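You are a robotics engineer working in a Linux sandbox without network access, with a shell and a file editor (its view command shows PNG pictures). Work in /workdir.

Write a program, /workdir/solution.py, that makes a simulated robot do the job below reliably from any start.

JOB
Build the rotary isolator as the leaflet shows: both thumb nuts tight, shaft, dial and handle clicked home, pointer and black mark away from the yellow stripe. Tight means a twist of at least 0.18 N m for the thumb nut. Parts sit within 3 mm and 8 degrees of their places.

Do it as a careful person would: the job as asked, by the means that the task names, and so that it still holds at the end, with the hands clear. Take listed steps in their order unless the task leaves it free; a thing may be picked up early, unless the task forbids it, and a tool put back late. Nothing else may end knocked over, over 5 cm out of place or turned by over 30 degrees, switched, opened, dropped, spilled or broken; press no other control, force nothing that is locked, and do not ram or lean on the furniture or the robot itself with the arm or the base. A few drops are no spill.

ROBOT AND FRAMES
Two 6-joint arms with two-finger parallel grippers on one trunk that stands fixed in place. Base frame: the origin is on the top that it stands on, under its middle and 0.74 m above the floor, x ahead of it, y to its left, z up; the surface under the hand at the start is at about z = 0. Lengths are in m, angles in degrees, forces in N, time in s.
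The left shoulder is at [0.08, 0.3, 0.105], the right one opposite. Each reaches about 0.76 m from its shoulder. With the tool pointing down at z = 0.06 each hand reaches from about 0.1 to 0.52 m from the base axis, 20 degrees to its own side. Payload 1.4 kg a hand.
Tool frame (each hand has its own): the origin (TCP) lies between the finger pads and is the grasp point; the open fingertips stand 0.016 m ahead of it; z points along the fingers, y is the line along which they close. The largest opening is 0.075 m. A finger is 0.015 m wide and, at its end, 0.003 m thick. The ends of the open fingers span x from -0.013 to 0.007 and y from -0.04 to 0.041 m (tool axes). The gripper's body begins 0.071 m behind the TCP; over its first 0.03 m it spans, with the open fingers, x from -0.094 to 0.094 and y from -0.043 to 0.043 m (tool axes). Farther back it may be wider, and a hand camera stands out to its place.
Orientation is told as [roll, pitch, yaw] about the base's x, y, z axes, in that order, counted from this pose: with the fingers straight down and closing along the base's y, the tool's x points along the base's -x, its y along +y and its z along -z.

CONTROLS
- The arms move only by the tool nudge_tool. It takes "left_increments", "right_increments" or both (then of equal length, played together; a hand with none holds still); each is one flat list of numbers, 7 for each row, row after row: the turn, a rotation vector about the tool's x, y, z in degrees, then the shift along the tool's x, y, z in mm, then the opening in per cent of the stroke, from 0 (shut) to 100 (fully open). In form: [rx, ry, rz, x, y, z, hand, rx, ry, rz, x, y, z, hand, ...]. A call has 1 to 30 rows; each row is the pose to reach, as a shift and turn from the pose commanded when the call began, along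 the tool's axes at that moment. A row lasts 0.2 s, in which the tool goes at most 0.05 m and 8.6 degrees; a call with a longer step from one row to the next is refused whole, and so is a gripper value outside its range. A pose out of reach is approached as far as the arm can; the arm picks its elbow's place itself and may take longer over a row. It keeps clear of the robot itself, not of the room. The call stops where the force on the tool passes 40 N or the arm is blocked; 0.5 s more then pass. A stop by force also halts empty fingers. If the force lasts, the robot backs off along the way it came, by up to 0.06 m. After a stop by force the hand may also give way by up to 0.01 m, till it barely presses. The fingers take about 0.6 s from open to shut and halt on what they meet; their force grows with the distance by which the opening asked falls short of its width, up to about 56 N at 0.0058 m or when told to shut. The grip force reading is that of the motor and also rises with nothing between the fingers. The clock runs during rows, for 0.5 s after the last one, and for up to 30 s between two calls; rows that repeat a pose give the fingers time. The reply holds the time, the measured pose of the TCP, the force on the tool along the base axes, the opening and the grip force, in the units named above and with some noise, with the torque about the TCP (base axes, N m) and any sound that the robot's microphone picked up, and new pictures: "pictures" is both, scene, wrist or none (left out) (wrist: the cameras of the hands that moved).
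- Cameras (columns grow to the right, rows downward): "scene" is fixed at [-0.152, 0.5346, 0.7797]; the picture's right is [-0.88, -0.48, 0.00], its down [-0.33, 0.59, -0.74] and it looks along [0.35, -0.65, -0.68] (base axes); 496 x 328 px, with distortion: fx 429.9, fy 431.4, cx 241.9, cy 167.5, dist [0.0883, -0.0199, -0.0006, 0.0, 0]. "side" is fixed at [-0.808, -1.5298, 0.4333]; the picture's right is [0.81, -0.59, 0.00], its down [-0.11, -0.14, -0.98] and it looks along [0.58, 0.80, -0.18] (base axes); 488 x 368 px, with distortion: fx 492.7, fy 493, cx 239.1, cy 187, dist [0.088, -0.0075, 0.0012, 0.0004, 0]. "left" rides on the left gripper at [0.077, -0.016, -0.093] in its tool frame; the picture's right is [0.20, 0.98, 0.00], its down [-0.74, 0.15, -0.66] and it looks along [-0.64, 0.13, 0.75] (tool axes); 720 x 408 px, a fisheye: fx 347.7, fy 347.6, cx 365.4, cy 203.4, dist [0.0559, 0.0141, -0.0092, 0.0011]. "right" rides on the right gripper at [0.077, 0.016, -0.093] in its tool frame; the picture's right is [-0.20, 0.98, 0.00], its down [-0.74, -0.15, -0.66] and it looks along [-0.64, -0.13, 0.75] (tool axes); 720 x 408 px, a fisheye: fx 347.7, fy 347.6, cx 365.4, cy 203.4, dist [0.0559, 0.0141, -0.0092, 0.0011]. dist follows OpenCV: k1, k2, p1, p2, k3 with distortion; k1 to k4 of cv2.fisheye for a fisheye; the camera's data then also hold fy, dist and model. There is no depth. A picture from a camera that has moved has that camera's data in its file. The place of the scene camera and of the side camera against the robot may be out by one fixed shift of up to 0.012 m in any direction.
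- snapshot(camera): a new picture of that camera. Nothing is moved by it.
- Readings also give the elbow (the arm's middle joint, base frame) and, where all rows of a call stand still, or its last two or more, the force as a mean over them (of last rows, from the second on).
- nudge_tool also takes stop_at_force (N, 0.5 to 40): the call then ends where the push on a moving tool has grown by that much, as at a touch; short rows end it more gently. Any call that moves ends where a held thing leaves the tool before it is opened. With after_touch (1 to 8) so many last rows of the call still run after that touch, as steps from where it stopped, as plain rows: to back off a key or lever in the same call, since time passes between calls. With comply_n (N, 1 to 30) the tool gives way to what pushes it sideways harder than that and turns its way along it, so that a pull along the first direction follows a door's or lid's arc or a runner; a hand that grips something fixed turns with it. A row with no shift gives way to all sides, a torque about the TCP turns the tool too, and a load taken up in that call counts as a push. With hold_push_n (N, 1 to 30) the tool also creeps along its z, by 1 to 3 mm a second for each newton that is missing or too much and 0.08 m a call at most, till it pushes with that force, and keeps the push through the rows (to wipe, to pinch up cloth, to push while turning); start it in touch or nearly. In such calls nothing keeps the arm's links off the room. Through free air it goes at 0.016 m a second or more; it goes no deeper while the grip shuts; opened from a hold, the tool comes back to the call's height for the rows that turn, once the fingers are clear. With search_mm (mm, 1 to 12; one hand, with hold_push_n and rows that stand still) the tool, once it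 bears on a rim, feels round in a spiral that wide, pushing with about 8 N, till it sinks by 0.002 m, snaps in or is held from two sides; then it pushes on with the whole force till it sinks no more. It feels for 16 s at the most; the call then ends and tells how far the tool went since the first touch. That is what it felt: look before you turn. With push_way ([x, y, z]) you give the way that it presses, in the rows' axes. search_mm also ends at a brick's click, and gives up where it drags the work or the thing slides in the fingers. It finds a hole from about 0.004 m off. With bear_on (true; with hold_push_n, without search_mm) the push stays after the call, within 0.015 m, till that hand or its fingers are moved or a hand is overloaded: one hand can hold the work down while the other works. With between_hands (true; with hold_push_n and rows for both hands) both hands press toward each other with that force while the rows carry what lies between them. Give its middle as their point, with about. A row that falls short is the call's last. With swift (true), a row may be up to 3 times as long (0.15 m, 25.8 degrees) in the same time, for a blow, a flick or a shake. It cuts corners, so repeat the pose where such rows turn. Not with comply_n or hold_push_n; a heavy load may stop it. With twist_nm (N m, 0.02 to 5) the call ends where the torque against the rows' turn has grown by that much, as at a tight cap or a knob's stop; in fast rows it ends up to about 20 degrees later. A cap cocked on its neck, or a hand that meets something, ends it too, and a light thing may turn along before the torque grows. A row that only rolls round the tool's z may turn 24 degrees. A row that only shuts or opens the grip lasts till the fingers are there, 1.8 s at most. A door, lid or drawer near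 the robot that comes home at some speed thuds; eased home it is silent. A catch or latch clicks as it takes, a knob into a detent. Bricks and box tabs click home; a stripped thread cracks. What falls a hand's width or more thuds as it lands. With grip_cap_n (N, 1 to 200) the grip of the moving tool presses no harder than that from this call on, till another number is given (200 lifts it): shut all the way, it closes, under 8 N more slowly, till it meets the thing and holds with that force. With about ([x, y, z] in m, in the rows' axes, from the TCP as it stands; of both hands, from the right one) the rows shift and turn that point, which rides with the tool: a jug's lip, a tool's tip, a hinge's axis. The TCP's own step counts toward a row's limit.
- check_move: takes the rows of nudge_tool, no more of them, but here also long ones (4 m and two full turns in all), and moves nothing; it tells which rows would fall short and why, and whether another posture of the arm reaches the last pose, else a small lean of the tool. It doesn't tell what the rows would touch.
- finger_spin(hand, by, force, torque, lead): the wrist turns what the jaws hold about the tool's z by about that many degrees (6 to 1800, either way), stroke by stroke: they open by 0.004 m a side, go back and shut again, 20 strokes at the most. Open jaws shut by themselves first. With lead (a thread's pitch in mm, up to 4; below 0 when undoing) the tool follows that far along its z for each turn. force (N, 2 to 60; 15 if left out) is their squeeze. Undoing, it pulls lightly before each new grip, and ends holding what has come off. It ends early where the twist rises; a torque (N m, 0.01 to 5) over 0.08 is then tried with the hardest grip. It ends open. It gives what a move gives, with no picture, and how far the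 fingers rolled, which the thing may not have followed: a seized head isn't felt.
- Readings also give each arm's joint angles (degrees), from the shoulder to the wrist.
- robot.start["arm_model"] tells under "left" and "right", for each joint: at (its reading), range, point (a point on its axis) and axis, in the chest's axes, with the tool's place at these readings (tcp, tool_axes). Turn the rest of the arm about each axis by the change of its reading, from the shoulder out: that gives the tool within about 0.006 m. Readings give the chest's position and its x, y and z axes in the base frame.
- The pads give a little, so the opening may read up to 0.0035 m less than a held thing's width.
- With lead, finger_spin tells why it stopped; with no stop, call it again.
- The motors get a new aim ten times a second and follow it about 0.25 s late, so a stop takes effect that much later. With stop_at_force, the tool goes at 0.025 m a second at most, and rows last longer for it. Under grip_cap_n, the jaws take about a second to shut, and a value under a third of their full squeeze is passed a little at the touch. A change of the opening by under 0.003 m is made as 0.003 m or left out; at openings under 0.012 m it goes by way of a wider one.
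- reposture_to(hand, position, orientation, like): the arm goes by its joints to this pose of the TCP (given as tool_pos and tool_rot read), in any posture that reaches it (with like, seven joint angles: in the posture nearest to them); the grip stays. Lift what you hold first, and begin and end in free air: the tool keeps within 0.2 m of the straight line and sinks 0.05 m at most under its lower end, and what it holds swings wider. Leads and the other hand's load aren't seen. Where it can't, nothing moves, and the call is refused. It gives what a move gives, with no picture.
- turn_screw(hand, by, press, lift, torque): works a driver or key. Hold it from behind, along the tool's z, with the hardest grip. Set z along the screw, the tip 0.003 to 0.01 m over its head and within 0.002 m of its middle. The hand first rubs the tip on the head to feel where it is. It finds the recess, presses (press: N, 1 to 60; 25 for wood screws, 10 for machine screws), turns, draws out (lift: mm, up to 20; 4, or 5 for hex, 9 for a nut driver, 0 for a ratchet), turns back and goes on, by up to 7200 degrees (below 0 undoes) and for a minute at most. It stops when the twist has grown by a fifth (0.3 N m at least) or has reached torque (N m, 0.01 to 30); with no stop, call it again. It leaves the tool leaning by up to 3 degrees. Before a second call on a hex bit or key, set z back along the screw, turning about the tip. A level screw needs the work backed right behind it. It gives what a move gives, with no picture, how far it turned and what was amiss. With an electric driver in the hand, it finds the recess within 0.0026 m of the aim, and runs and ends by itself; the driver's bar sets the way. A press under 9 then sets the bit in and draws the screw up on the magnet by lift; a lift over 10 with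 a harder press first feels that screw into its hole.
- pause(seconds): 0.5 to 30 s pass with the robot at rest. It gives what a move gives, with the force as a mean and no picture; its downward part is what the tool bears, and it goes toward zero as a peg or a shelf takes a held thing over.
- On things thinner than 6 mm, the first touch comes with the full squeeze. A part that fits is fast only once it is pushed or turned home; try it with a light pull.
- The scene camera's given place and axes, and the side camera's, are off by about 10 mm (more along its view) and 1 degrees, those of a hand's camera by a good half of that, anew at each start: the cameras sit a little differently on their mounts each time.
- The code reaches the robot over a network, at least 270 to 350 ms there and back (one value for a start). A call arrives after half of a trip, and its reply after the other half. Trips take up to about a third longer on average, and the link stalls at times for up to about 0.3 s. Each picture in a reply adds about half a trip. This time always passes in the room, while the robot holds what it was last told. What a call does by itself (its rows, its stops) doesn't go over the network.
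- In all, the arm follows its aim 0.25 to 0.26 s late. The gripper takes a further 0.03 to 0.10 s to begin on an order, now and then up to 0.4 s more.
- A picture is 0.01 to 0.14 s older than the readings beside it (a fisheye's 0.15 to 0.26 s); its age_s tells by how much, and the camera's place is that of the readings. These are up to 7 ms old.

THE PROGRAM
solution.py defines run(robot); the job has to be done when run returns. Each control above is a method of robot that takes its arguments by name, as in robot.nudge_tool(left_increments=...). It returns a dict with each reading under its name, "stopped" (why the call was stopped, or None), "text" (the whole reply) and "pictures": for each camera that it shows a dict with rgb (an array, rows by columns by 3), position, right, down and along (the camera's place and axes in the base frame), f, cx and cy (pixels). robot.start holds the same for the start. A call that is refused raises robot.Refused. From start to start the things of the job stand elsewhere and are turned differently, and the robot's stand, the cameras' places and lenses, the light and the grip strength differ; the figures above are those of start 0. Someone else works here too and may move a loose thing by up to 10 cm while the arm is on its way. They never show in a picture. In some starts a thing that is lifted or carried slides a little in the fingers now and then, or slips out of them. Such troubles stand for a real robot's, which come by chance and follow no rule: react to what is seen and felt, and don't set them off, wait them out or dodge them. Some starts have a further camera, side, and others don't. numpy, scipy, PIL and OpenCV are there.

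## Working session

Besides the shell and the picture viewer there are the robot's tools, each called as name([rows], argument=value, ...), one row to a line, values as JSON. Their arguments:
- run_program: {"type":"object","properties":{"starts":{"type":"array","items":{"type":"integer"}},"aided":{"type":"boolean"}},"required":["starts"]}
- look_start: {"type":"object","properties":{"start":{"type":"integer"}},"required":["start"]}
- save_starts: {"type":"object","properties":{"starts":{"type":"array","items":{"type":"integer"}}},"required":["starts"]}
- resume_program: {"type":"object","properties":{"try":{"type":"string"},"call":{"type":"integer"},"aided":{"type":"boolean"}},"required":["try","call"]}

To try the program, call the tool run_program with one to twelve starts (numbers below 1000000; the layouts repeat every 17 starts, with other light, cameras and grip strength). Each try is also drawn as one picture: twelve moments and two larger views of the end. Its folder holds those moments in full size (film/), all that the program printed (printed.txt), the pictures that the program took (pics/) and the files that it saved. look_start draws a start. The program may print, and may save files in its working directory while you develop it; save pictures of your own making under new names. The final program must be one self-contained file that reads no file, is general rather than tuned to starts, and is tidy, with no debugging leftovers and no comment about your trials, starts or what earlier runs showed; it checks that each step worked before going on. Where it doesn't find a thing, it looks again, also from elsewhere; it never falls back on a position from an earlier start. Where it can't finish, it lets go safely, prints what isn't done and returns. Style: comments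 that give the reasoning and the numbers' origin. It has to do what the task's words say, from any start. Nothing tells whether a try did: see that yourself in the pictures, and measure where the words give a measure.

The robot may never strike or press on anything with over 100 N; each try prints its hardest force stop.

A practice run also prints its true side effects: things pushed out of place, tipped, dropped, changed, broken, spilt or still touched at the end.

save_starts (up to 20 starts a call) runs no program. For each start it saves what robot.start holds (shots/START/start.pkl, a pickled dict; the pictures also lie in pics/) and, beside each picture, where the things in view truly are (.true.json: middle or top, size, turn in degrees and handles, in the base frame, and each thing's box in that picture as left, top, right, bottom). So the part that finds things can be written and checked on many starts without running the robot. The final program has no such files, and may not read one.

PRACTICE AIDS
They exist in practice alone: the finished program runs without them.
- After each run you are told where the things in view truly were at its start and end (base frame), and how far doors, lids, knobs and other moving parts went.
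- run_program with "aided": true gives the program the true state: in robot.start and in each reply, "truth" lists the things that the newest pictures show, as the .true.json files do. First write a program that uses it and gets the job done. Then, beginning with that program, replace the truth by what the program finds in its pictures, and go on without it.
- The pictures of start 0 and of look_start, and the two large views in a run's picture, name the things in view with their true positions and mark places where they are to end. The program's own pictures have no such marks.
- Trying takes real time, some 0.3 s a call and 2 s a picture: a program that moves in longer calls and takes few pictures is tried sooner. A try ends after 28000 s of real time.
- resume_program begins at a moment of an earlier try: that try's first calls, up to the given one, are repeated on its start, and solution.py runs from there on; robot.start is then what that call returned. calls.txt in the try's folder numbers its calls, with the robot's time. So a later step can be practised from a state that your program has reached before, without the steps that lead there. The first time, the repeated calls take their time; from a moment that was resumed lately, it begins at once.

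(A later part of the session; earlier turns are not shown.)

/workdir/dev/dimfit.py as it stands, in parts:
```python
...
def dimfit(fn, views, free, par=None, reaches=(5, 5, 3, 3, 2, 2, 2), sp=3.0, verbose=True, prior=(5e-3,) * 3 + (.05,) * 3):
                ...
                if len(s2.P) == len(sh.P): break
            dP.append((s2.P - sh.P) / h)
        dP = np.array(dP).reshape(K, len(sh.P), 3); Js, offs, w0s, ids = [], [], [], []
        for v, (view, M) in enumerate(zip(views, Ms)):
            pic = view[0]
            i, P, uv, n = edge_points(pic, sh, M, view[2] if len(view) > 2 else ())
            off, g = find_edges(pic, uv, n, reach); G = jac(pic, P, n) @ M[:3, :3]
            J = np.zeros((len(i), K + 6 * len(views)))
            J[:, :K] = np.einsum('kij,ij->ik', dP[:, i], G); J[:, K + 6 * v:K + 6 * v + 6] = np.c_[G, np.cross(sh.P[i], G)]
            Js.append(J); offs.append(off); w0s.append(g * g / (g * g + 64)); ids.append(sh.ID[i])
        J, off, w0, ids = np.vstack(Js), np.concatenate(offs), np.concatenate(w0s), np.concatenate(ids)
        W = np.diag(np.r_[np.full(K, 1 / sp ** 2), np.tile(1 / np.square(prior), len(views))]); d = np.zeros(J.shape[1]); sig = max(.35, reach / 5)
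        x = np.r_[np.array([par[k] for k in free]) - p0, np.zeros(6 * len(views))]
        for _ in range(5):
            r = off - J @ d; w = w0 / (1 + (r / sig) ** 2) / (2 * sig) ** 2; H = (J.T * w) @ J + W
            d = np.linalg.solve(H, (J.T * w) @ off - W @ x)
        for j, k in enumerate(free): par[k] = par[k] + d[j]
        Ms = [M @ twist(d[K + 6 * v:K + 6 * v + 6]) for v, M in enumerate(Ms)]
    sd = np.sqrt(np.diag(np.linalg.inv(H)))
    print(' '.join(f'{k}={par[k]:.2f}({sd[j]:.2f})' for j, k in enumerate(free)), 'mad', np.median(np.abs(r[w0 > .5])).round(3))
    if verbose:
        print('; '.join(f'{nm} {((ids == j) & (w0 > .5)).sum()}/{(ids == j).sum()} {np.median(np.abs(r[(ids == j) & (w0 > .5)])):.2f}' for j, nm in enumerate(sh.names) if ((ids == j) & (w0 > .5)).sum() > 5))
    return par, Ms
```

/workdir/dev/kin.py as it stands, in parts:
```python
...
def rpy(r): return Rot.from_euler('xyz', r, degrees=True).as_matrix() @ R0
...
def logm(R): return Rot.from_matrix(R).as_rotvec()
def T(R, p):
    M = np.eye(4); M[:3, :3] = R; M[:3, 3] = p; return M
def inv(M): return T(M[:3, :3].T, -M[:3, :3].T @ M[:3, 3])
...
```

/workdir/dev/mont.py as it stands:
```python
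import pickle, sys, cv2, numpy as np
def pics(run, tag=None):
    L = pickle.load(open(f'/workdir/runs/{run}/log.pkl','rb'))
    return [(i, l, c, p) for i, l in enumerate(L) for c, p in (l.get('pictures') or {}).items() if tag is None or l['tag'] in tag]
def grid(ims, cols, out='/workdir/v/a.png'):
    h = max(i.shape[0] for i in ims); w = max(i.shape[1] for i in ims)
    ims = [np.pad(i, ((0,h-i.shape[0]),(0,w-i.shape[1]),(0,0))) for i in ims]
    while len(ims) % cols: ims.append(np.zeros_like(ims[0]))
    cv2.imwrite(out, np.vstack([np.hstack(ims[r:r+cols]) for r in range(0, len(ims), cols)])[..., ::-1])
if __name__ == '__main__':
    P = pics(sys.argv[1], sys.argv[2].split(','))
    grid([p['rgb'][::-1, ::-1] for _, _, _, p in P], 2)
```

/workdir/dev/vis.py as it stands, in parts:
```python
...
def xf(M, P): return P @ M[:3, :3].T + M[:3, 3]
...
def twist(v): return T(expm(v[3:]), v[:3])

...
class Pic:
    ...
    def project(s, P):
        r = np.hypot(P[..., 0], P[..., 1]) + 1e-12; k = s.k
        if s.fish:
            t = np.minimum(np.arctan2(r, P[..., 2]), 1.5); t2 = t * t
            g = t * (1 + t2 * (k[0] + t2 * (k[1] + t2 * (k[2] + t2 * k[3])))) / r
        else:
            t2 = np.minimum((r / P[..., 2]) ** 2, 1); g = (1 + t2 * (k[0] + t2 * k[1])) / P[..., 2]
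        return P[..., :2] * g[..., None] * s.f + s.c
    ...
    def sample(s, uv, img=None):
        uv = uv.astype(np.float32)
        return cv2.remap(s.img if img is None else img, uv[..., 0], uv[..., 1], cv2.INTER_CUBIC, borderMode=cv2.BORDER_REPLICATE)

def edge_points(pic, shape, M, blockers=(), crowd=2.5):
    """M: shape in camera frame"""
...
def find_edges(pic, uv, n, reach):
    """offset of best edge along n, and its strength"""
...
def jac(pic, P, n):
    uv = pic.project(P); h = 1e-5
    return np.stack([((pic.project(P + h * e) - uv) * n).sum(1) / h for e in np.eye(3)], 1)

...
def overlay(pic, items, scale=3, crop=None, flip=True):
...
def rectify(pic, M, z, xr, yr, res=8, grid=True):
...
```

run_program(starts=[2])

```text
start 2: the program ran to its end; ended at 166 s after 75 calls; force stops 0; side effects: none; picture: runs/004_start2/film.png
truly, at the start (base frame, m): contact deck middle [0.221, 0.074, 0.008], turned 133.0 degrees; contact bridge middle [0.216, -0.414, 0.005], turned 161.0 degrees; switch cam middle [0.405, -0.19, 0.006], turned -103.0 degrees; contact deck middle [0.358, -0.005, 0.008], turned -144.0 degrees; contact bridge middle [0.296, -0.477, 0.005], turned -156.0 degrees; switch cam middle [0.106, -0.2, 0.006], turned -140.0 degrees; contact deck middle [0.185, 0.213, 0.008], turned 38.0 degrees; contact bridge middle [0.253, -0.573, 0.005], turned -95.0 degrees; switch cam middle [0.145, -0.35, 0.006], turned -179.0 degrees; end plate middle [0.148, -0.105, 0.007], turned -103.0 degrees; square shaft middle [0.222, -0.043, 0.047], turned -123.0 degrees; thumb nut middle [0.164, -0.564, 0.007], turned 39.0 degrees; thumb nut middle [0.412, -0.257, 0.007], turned 59.0 degrees; dial plate middle [0.291, -0.317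, 0.012], turned -157.0 degrees; switch handle middle [0.405, -0.447, 0.015], turned 124.0 degrees; isolator base middle [0.295, -0.15, 0.042], turned -90.0 degrees
truly, at the end (base frame, m): contact deck middle [0.221, 0.074, 0.008], turned 133.0 degrees; contact bridge middle [0.216, -0.414, 0.005], turned 161.0 degrees; switch cam middle [0.405, -0.19, 0.006], turned -103.0 degrees; contact deck middle [0.358, -0.005, 0.008], turned -144.0 degrees; contact bridge middle [0.296, -0.477, 0.005], turned -156.0 degrees; switch cam middle [0.106, -0.2, 0.006], turned -140.0 degrees; contact deck middle [0.185, 0.213, 0.008], turned 38.0 degrees; contact bridge middle [0.253, -0.573, 0.005], turned -95.0 degrees; switch cam middle [0.145, -0.35, 0.006], turned -179.0 degrees; end plate middle [0.148, -0.105, 0.007], turned -103.0 degrees; square shaft middle [0.276, -0.068, 0.013], turned -32.0 degrees; thumb nut middle [0.164, -0.564, 0.007], turned 39.0 degrees; thumb nut middle [0.412, -0.257, 0.007], turned 59.0 degrees; dial plate middle [0.291, -0.317, 0.012], turned -157.0 degrees; switch handle middle [0.405, -0.447, 0.015], turned 124.0 degrees; isolator base middle [0.295, -0.15, 0.042], turned -90.0 degrees
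-0.188  0.108] -> [0.2994, -0.1879, 0.1084] [-0.7, -35.6, 59.0] None [-2.7, -0.2, -1.7] 0.0749 []
up [ 0.2994 -0.1879  0.125 ] -> [0.3014, -0.1883, 0.1256] [-1.1, -36.0, 59.3] None [-0.2, 1.2, -2.3] 0.0749 []
over [ 0.1534 -0.0854  0.125 ] -> [0.1519, -0.0844, 0.1249] [1.1, -1.4, 78.7] None [-1.5, -1.4, -1.8] 0.0749 []
plate [ 0.1534 -0.0854  0.04  ] -> [0.1482, -0.0919, 0.0432] [-0.3, 1.4, 76.5] None [-0.3, -0.6, 1.4] 0.0749 []
plate [ 0.163  -0.0925  0.04  ] -> [0.1648, -0.0924, 0.039] [-0.6, 0.4, 30.2] None [0.6, 1.1, -0.1] 0.0749 []
plate [ 0.1425 -0.087   0.04  ] -> [0.1439, -0.0861, 0.04] [-0.3, 0.0, 118.4] None [0.0, 2.1, -0.4] 0.0749 []
plate [ 0.1522 -0.0903  0.04  ] -> [0.1521, -0.0911, 0.0392] [-0.1, -24.8, 78.2] None [1.0, 1.9, -0.1] 0.0749 []
None [ 0.2  -0.2   0.13] -> [0.1994, -0.1972, 0.1278] [0.7, -0.9, 59.2] None [-2.1, -1.4, -1.6] 0.0749 []
None [ 0.3  -0.35  0.13] -> [0.2987, -0.3526, 0.1319] [-0.4, 0.2, 0.9] None [-1.8, 0.6, -0.5] 0.0749 []
up [0.2224 0.4524 0.1307] -> [0.2224, 0.4524, 0.1307] [0.1, -0.7, 39.6] None [-0.9, -0.1, -0.1] 0.0749 []
over [0.209  0.0598 0.125 ] -> [0.2071, 0.0611, 0.1269] [-0.2, -0.6, -135.4] None [-0.9, 1.8, -1.7] 0.0749 []
brown [0.209  0.0598 0.043 ] -> [0.2086, 0.0568, 0.0447] [0.1, -0.1, -138.0] None [-0.6, 1.4, 1.3] 0.0749 []
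brown [0.2174 0.0552 0.043 ] -> [0.2189, 0.0534, 0.0415] [0.4, -0.3, -101.2] None [-1.0, 2.1, -0.3] 0.0749 []
brown [0.2302 0.059  0.043 ] -> [0.2302, 0.0596, 0.0436] [0.1, -0.1, -46.8] None [0.4, -1.3, 0.6] 0.0749 []
brown [0.235 0.07  0.043] -> [0.2345, 0.0724, 0.0424] [0.6, 0.5, -0.3] None [1.4, -2.4, 0.0] 0.0749 []
brown [0.2268 0.0627 0.043 ] -> [0.2263, 0.0623, 0.0429] [-0.3, -27.7, -45.9] None [1.8, -3.2, 0.1] 0.0749 []
None [0.28 0.18 0.13] -> [0.2799, 0.1799, 0.1303] [0.5, -1.4, -44.8] None [-2.7, 2.0, -2.5] 0.0749 []
None [0.36 0.06 0.2 ] -> [0.3569, 0.0615, 0.1965] [-0.8, -46.6, -59.4] None [2.2, -1.1, 0.8] 0.0749 []
None [ 0.36  -0.17   0.125] -> [0.363, -0.1684, 0.1268] [0.4, -0.5, 0.4] None [-3.3, -1.4, -1.7] 0.0749 []
taken
None [ 0.36  -0.17   0.125] -> [0.3588, -0.1693, 0.1234] [0.2, 0.6, 43.5] None [3.9, 2.5, 1.3] 0.0749 []
taken
None [ 0.36  -0.17   0.125] -> [0.3593, -0.1712, 0.1251] [0.1, 0.2, 90.1] None [2.8, 1.9, 0.4] 0.0749 []
taken
None [ 0.36  -0.17   0.125] -> [0.3602, -0.1709, 0.1252] [-0.1, -0.2, -43.8] None [3.6, 1.2, 0.5] 0.0749 []
taken
None [ 0.36  -0.17   0.125] -> [0.3603, -0.1704, 0.1252] [-0.2, -0.3, -90.0] None [3.2, 1.0, 1.8] 0.0749 []
taken
```

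```bash
cd /workdir; head -14 runs/004_start2/printed.txt | cut -c1-120;  python3 - <<'EOF'
import sys; sys.path.insert(0,'dev')
from mont import *
P=pics('004_start2',['gripper'])
F=pics('004_start2',['fing_right'])
grid([p['rgb'][::-1, ::-1] for _,_,_,p in [P[0],P[1],P[2],P[3],F[2],F[4]]],2,'/workdir/v/a.png')
P=pics('004_start2',['handle','dial','nut','cam','shaft','stud'])
grid([cv2.resize(p['rgb'][::-1, ::-1][198:408,245:455],(300,300),interpolation=cv2.INTER_CUBIC) for _,_,_,p in P],5,'/workdir/v/c.png')
EOF
```

```text
None [ 0.22 -0.5   0.13] -> [0.218, -0.4981, 0.131] [-0.6, -0.1, -60.3] None [-1.8, 1.6, -1.0] 0.0749 []
None [ 0.22 -0.5   0.07] -> [0.2211, -0.5009, 0.0705] [0.2, 0.0, -60.4] None [1.2, -0.3, 0.5] 0.0749 []
0.0749 0.2
0.0562 0.0
0.0378 0.1
0.0191 0.0
0.0 38.9
None [ 0.22 -0.5   0.13] -> [0.2228, -0.502, 0.1277] [0.3, -0.3, -59.9] None [0.7, -1.5, -0.3] 0.0749 []
None [0.22 0.45 0.13] -> [0.2207, 0.4491, 0.1302] [0.1, 0.3, 40.6] None [1.6, 1.3, 0.7] 0.0749 []
None [0.22 0.45 0.07] -> [0.2179, 0.449, 0.0699] [0.1, 0.0, 39.7] None [0.7, 1.6, 0.9] 0.0749 []
0.0749 0.1
0.0562 0.1
0.0378 0.1
0.0191 0.2
```

View /workdir/v/a.png

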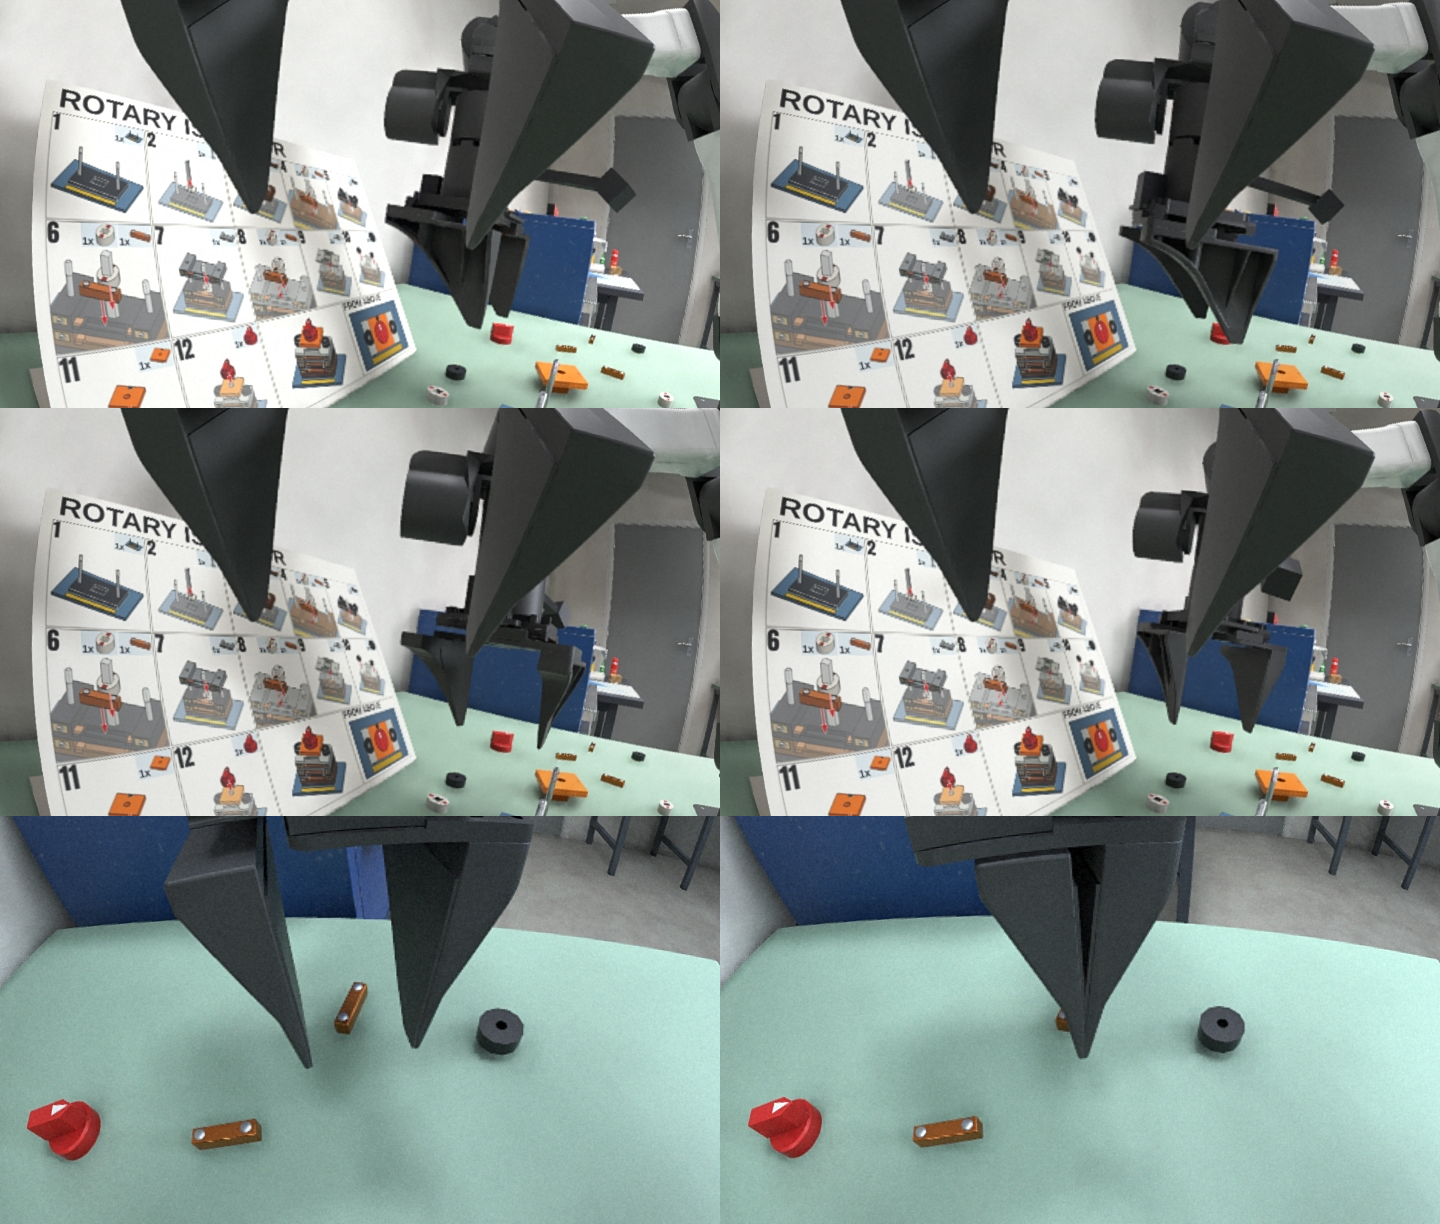

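View /workdir/v/c.png

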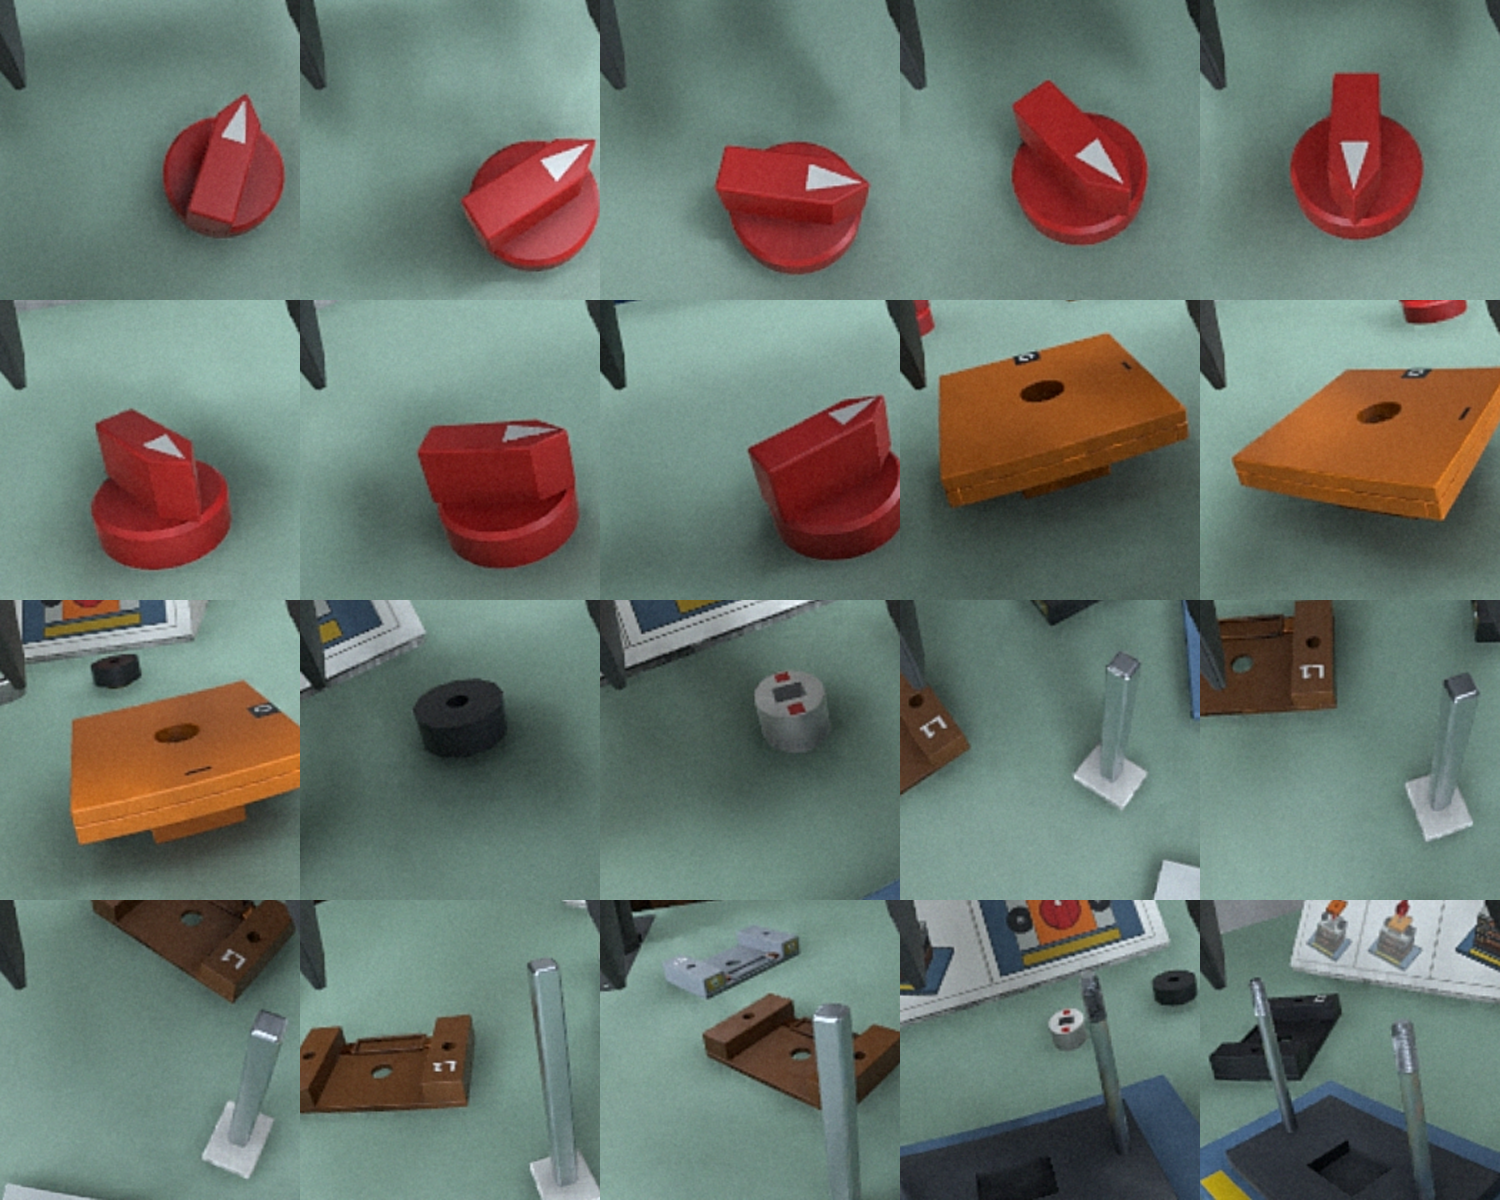

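```bash
cd /workdir; python3 - <<'EOF'
import sys; sys.path.insert(0,'dev')
from mont import *
from vis import *
P=pics('004_start2',['gripper'])
ims=[]
for k in (0,1,2,4):
    _,l,c,p=P[k]; pic=Pic(p); M=inv(pic.told)@T(rpy(l['right_tool_rot']),l['right_tool_pos'])
    eye=inv(M)[:3,3]; print(eye)
    # rectify on the tool plane that faces the camera best
    if abs(eye[1])>abs(eye[0]): A=T(np.array([[1,0,0],[0,0,1],[0,-1,0.]]),[0,0,0])   # X=x, Y=-z
    else: A=T(np.array([[0,0,-1],[1,0,0],[0,-1,0.]]),[0,0,0])
    im=rectify(pic,M@A,0,(-140,120),(-40,200),res=2.8,grid=False)
    im=(255*(im/255.)**0.55).astype(np.uint8)
    for x in range(-140,121,20):
        for y in range(-40,201,20): cv2.circle(im,(int((x+140)*2.8),int((200-y)*2.8)),3 if x==0 and y==0 else 1,(255,0,0),-1)
    ims.append(im)
grid(ims,2)
EOF
```

```text
[ 0.07673157  0.32808969 -0.07638398]
[-0.17001244  0.29017812 -0.08207248]
[-0.32965245  0.0756651  -0.08061926]
[ 0.32867923 -0.07748305 -0.08095209]
```

View /workdir/v/a.png

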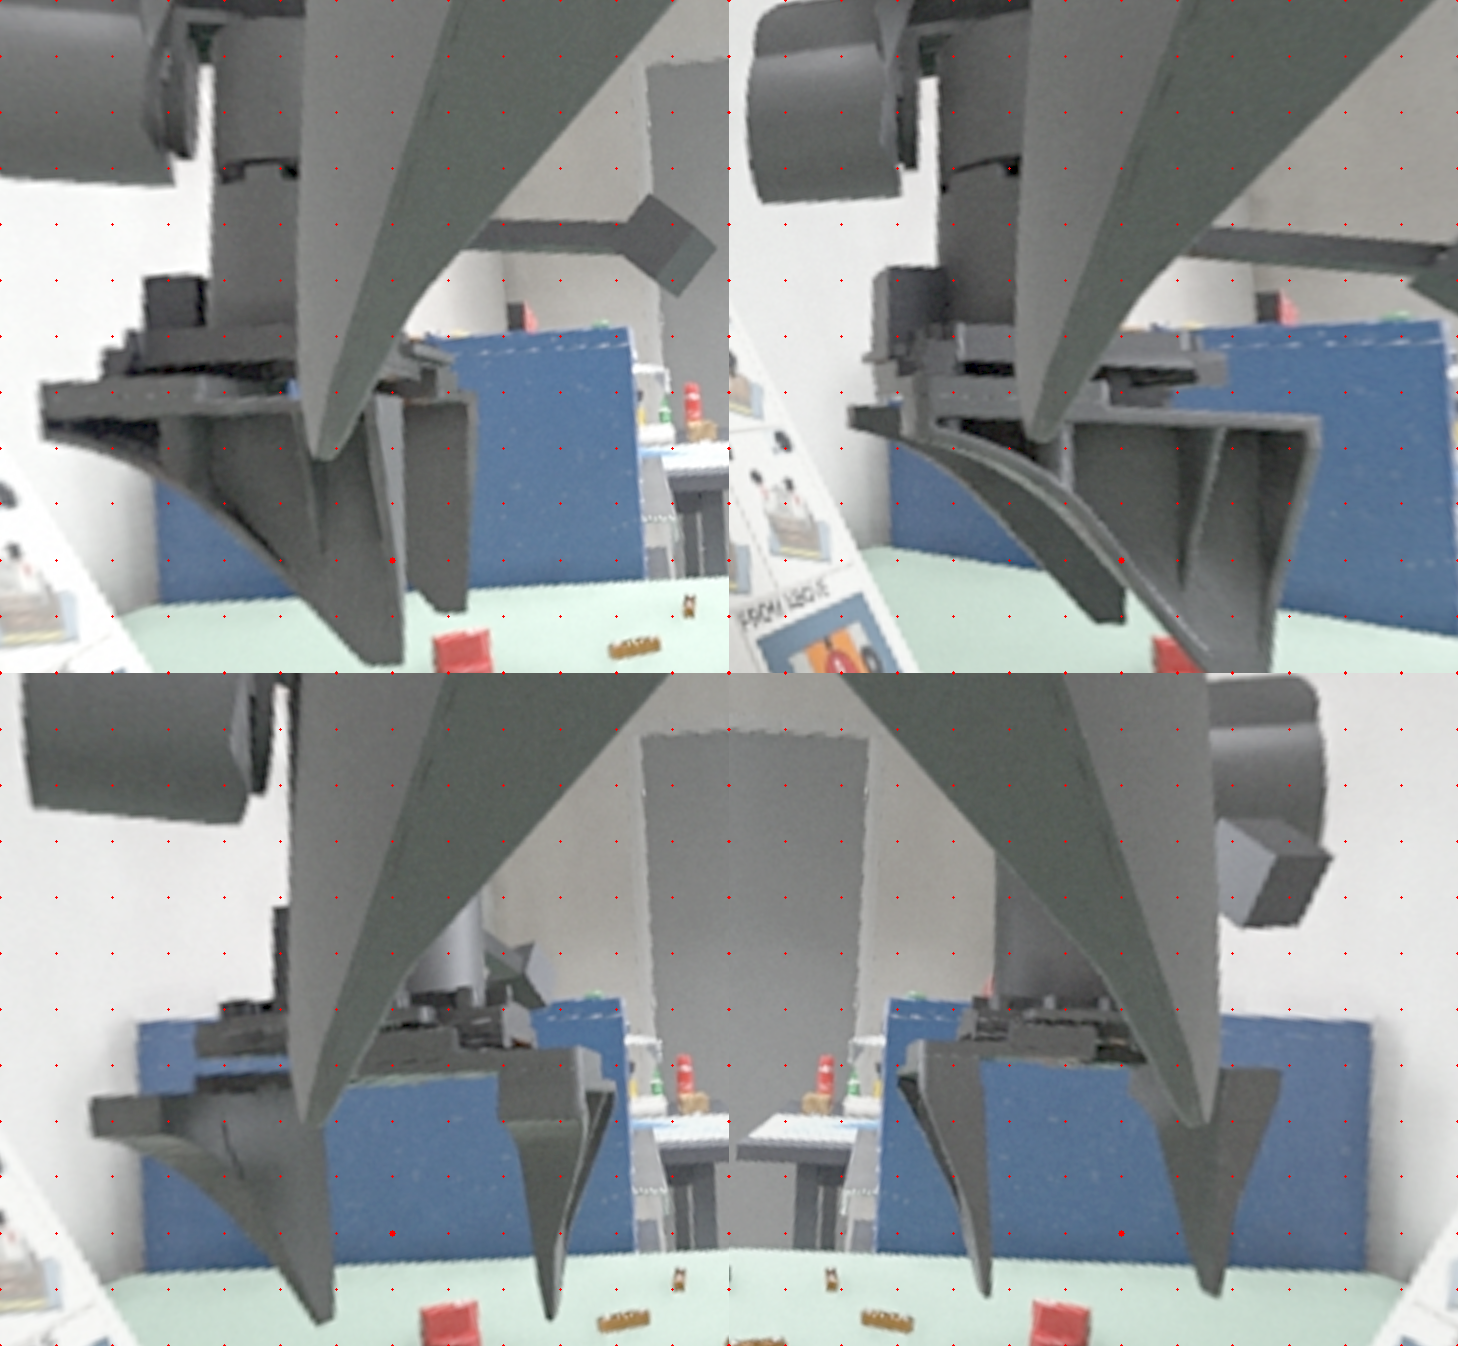

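```bash
cd /workdir; python3 - <<'EOF'
import sys; sys.path.insert(0,'dev')
from mont import *
from vis import *
F=pics('003_start9',['cam'])
im=F[2][3]['rgb'][::-1,::-1][0:280,80:600]
im=(255*(im/255.)**0.6).astype(np.uint8)
im=cv2.resize(im,None,fx=3,fy=3,interpolation=cv2.INTER_CUBIC)
F=pics('004_start2',['fing_right'])
def z(k,x0,x1):
    im2=F[k][3]['rgb'][::-1,::-1][140:280,x0:x1]
    return cv2.resize((255*(im2/255.)**0.6).astype(np.uint8),None,fx=4,fy=4,interpolation=cv2.INTER_CUBIC)
b=np.hstack([z(0,200,290),z(0,430,520),z(3,310,420),z(4,320,420)])
cv2.imwrite('v/a.png',np.vstack([im,b])[...,::-1])
EOF
```

```text
(no output)
```

View /workdir/v/a.png

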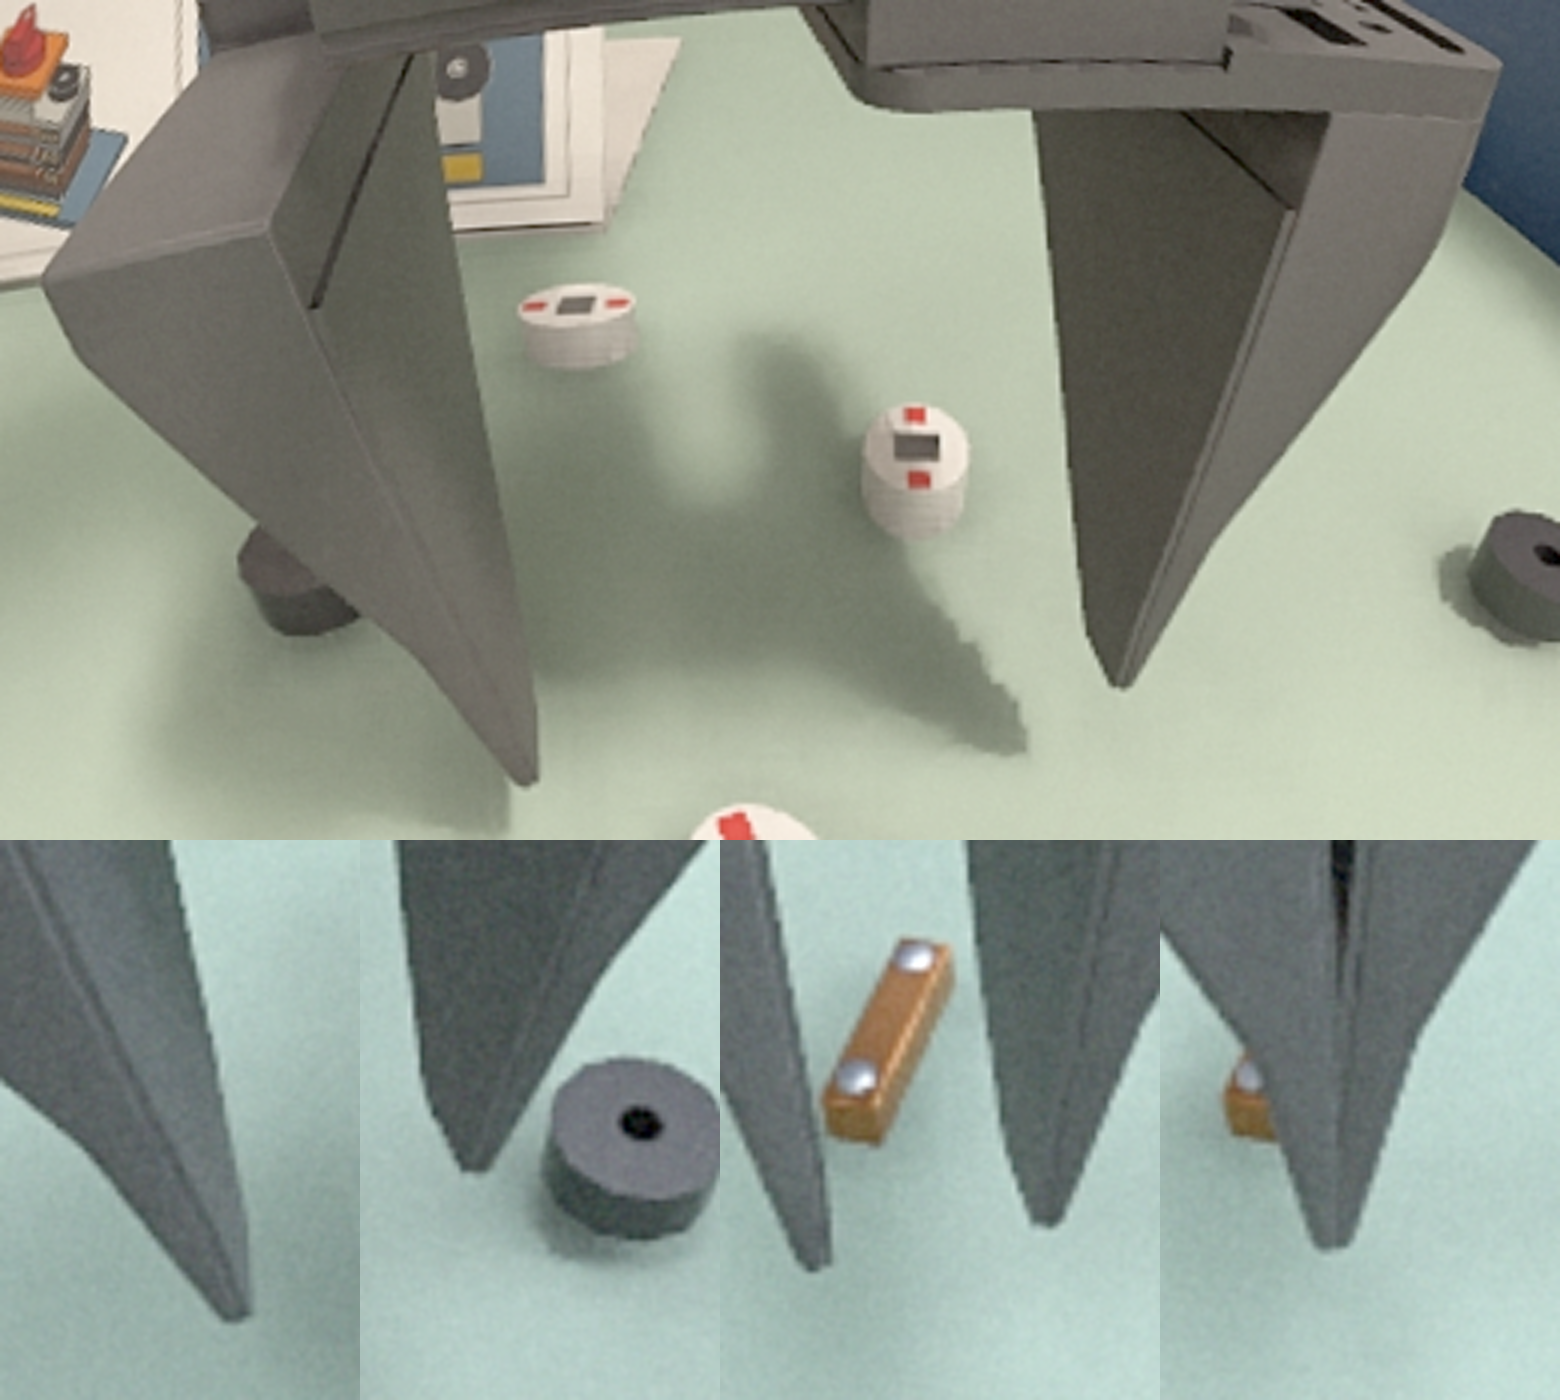

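```bash
cd /workdir/dev; cat > fingfit.py <<'EOF'
from vis import *; from mont import *; from dimfit import coarse
import pickle
from scipy.optimize import least_squares
def tool(l,h): return T(rpy(l[h+'_tool_rot']),l[h+'_tool_pos'])
_,l,c,p=pics('003_start9',['cam'])[2]; pic=Pic(p); X=inv(tool(l,'right'))@pic.told
print(X.round(4))
un=lambda q:(719-((q[0]+.5)/3-.5+80),407-((q[1]+.5)/3-.5))
pts=dict(A=((538,780),(1112,686)),A2=((520,783),(1130,683)),K=((412,655),(1215,540)),D=((85,365),(1440,245)),D2=((45,280),(1480,120)),C=((268,232),(1328,112)),B=((535,680),(1087,635)),S=((318,305),(1297,210)))
def res(v):
    Xi=inv(X@twist(v[:6]*1e-3)); out=[v[:3]/3,v[3:6]/7]
    for k,(a,b) in enumerate(pts.values()):
        P=v[6+3*k:9+3*k]
        for s,q in ((1,a),(-1,b)): out.append(pic.project(xf(Xi,np.array([P[0],s*(P[1]+37.5),P[2]])*1e-3))-un(q))
    out.append([v[7]*10,(v[8]-16)*10])
    return np.concatenate(out)
r=least_squares(res,np.r_[np.zeros(6),np.tile([0,0,0],len(pts))])
print(r.x[:6].round(1),np.abs(r.fun).max())
for k,n in enumerate(pts): print(n,r.x[6+3*k:9+3*k].round(1))
EOF
python3 fingfit.py
```

```text
[[-0.2036 -0.7384 -0.6429  0.0777]
 [ 0.9791 -0.155  -0.132   0.0164]
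 [-0.0022 -0.6563  0.7545 -0.0938]
 [ 0.      0.      0.      1.    ]]
[ -3.2  -0.1   1.1   2.6  25.9 -13.4] 6.188832694838737
A [ 5.  0. 16.]
A2 [ 5.7  2.2 15.1]
K [ 3.9  8.3 -9.2]
D [ -4.1  31.3 -45.5]
D2 [  0.5  27.2 -59.3]
C [  6.7   4.1 -61.7]
B [-6.1 -0.5 14. ]
S [  8.9   1.6 -55. ]
```

```bash
cd /workdir/dev; cat > fingfit2.py <<'EOF'
from vis import *; from mont import *; from dimfit import coarse
import pickle
def tool(l,h): return T(rpy(l[h+'_tool_rot']),l[h+'_tool_pos'])
names='xa ta za2 xk yk zk xd yd xc yc xb yb xe ye xe2 ye2 xa2 gap'.split()
par=dict(xa=5,ta=2,za2=16,xk=4,yk=8,zk=-9,xd=1,yd=26,xc=7,yc=2,xb=-6,yb=0,xe=-26,ye=0.5,xe2=-50,ye2=1,xa2=5,gap=0)
def wire(p,w):
    A=[p['xa'],0,16];A2=[p['xa2'],p['ta'],p['za2']];K=[p['xk'],p['yk'],p['zk']];D=[p['xd'],p['yd'],-45];C=[p['xc'],p['yc'],-50];B=[p['xb'],p['yb'],16];E=[p['xe'],p['ye'],-9];E2=[p['xe2'],p['ye2'],-35]
    segs=[(A,A2,1),(A2,K,12),(K,D,20),(A,C,30),(A,B,5),(B,E,14),(E,E2,14)]
    P=[];Dn=[];ID=[];S=[]
    for s in (1,-1):
        for k,(a,b,n) in enumerate(segs):
            a=(np.array(a)+[0,w/2+p['gap'],0])*[1,s,1];b=(np.array(b)+[0,w/2+p['gap'],0])*[1,s,1]
            for t in (np.arange(n)+.5)/n: P.append(a+t*(b-a));Dn.append((b-a)/np.linalg.norm(b-a));ID.append(k);S.append(s)
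    return np.array(P)*1e-3,np.array(Dn),np.array(ID),np.array(S)
class W:
    def __init__(s,p,w): s.P,s.D,s.ID,s.S=wire(p,w); s.w=w
    def visible(s,eye):
        inner=(s.w/2-eye[1]*1000*s.S)  # >0: camera on the inner side
        v=np.where(s.ID>=4,(inner>8)&(s.w>15),True)&np.where(s.ID==3,(inner<-3)&(s.w>15)|(inner>8),True)
        return np.flatnonzero(v)
groups=[]
for run,tags,h in (('004_start2',['fing_right'],'right'),('004_start2',['fing_left'],'left'),('003_start9',['cam'],'right'),('003_start9',['plate'],'left')):
    groups.append([(Pic(p),l[h+'_width']*1000,inv(tool(l,h))@Pic(p).told) for _,l,c,p in pics(run,tags)[:5]])
for i in range(17):
    s=pickle.load(open(f'/workdir/shots/{i}/start.pkl','rb'))
    for h in ('left','right'):
        pc=Pic(s['pictures'][h]); groups.append([(pc,75,inv(tool(s,h))@pc.told)])
nom=[]
for g in groups: nom.append(g[0][2])
for h in (0,1): print(np.mean([n for n in nom[4+h::2]],0).round(5), np.std([n for n in nom[4+h::2]],0).max())
Ms=[]
def search(pic,sh,M):
    g = cv2.GaussianBlur(pic.img, (0, 0), 2); gx, gy = cv2.Sobel(g, -1, 1, 0) / 8, cv2.Sobel(g, -1, 0, 1) / 8
    i,P,uv,n=edge_points(pic,sh,M,crowd=0); r=np.arange(-10,10.1,1)*1e-3
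    S=np.stack(np.meshgrid(r,r,r[::2]),-1).reshape(-1,3); U=pic.project(P[None]+S[:,None])
    v = np.linalg.norm(pic.sample(U, gx) * n[None, :, :1] + pic.sample(U, gy) * n[None, :, 1:], axis=2)
    return T(np.eye(3),S[np.minimum(v,20).mean(1).argmax()])@M
for g in groups: Ms.append(search(g[0][0],W(par,g[0][1]),inv(g[0][2])))
K=len(names);p0=np.array([par[k] for k in names],float)
for reach in (8,8,6,6,4,4,3,3,2,2):
    Js,offs,w0s,ids=[],[],[],[]
    for v,g in enumerate(groups):
        for pic,w,_ in g:
            sh=W(par,w);M=Ms[v];dP=np.array([(wire({**par,k:par[k]+1e-3},w)[0]-sh.P)/1e-3 for k in names])
            i,P,uv,n=edge_points(pic,sh,M,crowd=0);off,gr=find_edges(pic,uv,n,reach);G=jac(pic,P,n)@M[:3,:3]
            J=np.zeros((len(i),K+6*len(groups)));J[:,:K]=np.einsum('kij,ij->ik',dP[:,i],G)
            G0=jac(pic,P,n);J[:,K+6*v:K+6*v+6]=np.c_[G0,np.cross(P,G0)]
            Js.append(J);offs.append(off);w0s.append(gr**2/(gr**2+400));ids.append(sh.ID[i])
    J,off,w0,ids=np.vstack(Js),np.concatenate(offs),np.concatenate(w0s),np.concatenate(ids)
    E=[M@n for M,n in zip(Ms,nom)];x=np.r_[np.array([par[k] for k in names])-p0,np.concatenate([np.r_[e[:3,3],logm(e[:3,:3])] for e in E])]
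    Wp=np.diag(np.r_[np.full(K,1/25.),np.tile(1/np.square([.003]*3+[.007]*3),len(groups))]);d=np.zeros(len(x));sig=max(.35,reach/5)
    for _ in range(4):
        r=off-J@d;w=w0/(1+(r/sig)**2)/(2*sig)**2;H=(J.T*w)@J+Wp;d=np.linalg.solve(H,(J.T*w)@off-Wp@x)
    for j,k in enumerate(names):par[k]+=d[j]
    Ms=[twist(d[K+6*v:K+6*v+6])@M for v,M in enumerate(Ms)]
sd=np.sqrt(np.diag(np.linalg.inv(H)))
print(' '.join(f'{k}={par[k]:.2f}({sd[j]:.2f})' for j,k in enumerate(names)))
print([(k,np.median(np.abs(r[(ids==k)&(w0>.5)])).round(2)) for k in range(7)])
E=(x+d)[K:].reshape(-1,6)*np.r_[[1000]*3,[57.3]*3];print(E.round(1)[:16]);print(E.mean(0).round(2),E.std(0).round(2))
grid([overlay(groups[v][k][0],[(W(par,groups[v][k][1]),Ms[v])],2,crop=6) for v,k in ((0,0),(0,3),(1,2),(1,4),(4,0),(5,0))],2)
EOF
python3 fingfit2.py
```

```text
[[ 2.0270e-01 -7.3826e-01 -6.4334e-01  7.7300e-02]
 [ 9.7924e-01  1.5268e-01  1.3333e-01 -1.6050e-02]
 [-2.1000e-04 -6.5701e-01  7.5388e-01 -9.3640e-02]
 [ 0.0000e+00  0.0000e+00  0.0000e+00  1.0000e+00]] 0.0011987420047590888
[[-2.0327e-01 -7.3828e-01 -6.4313e-01  7.7490e-02]
 [ 9.7912e-01 -1.5341e-01 -1.3335e-01  1.6160e-02]
 [-2.2000e-04 -6.5681e-01  7.5405e-01 -9.3340e-02]
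 [ 0.0000e+00  0.0000e+00  0.0000e+00  1.0000e+00]] 0.0010739973123497907
xa=5.12(0.50) ta=2.97(0.08) za2=17.17(0.24) xk=5.84(0.48) yk=7.81(0.08) zk=-10.96(0.22) xd=5.99(0.49) yd=21.83(0.20) xc=6.28(0.48) yc=3.15(0.10) xb=-6.72(0.53) yb=0.31(0.06) xe=-28.66(0.53) ye=1.04(0.07) xe2=-52.35(0.59) ye2=2.79(0.10) xa2=5.62(0.50) gap=-0.30(0.06)
[(0, np.float64(0.18)), (1, np.float64(0.11)), (2, np.float64(0.08)), (3, np.float64(0.21)), (4, np.float64(0.21)), (5, np.float64(0.26)), (6, np.float64(0.18))]
[[ -1.4   0.8  -2.5  -0.5  -0.2  -0.7]
 [ -1.7   7.9 -11.9   0.1  -0.3  -0.3]
 [  1.5   1.4  -0.4   0.3  -1.    0.4]
 [  0.1   4.   -1.   -0.2  -0.1   0.1]
 [  1.2  -1.9  -6.7  -0.3   0.6  -0.6]
 [  1.4  -0.8  -9.5  -0.4   0.   -0.4]
 [ -5.6   3.  -15.8  -0.2  -0.3   0.2]
 [  1.1   7.7  -8.   -0.3   0.3  -0.1]
 [ -1.4   8.1 -11.9  -0.   -0.3  -0.3]
 [ -1.4   1.5  -2.5  -0.5  -0.2  -0.7]
 [  1.8  -6.    5.   -0.6  -0.5  -0.4]
 [  5.7   4.1  13.5   0.   -0.2  -0.2]
 [ -2.6   4.9   5.    0.1  -0.2  -0.3]
 [ -7.   -5.4   1.8   0.5   0.1  -0.1]
 [ -2.1   0.8   4.5  -0.2  -0.3  -0.4]
 [  1.1 -10.1  -3.6   0.1   0.    0.1]]
[-0.12  1.1  -1.31 -0.03 -0.1  -0.07] [3.48 3.82 6.55 0.28 0.32 0.34]
```

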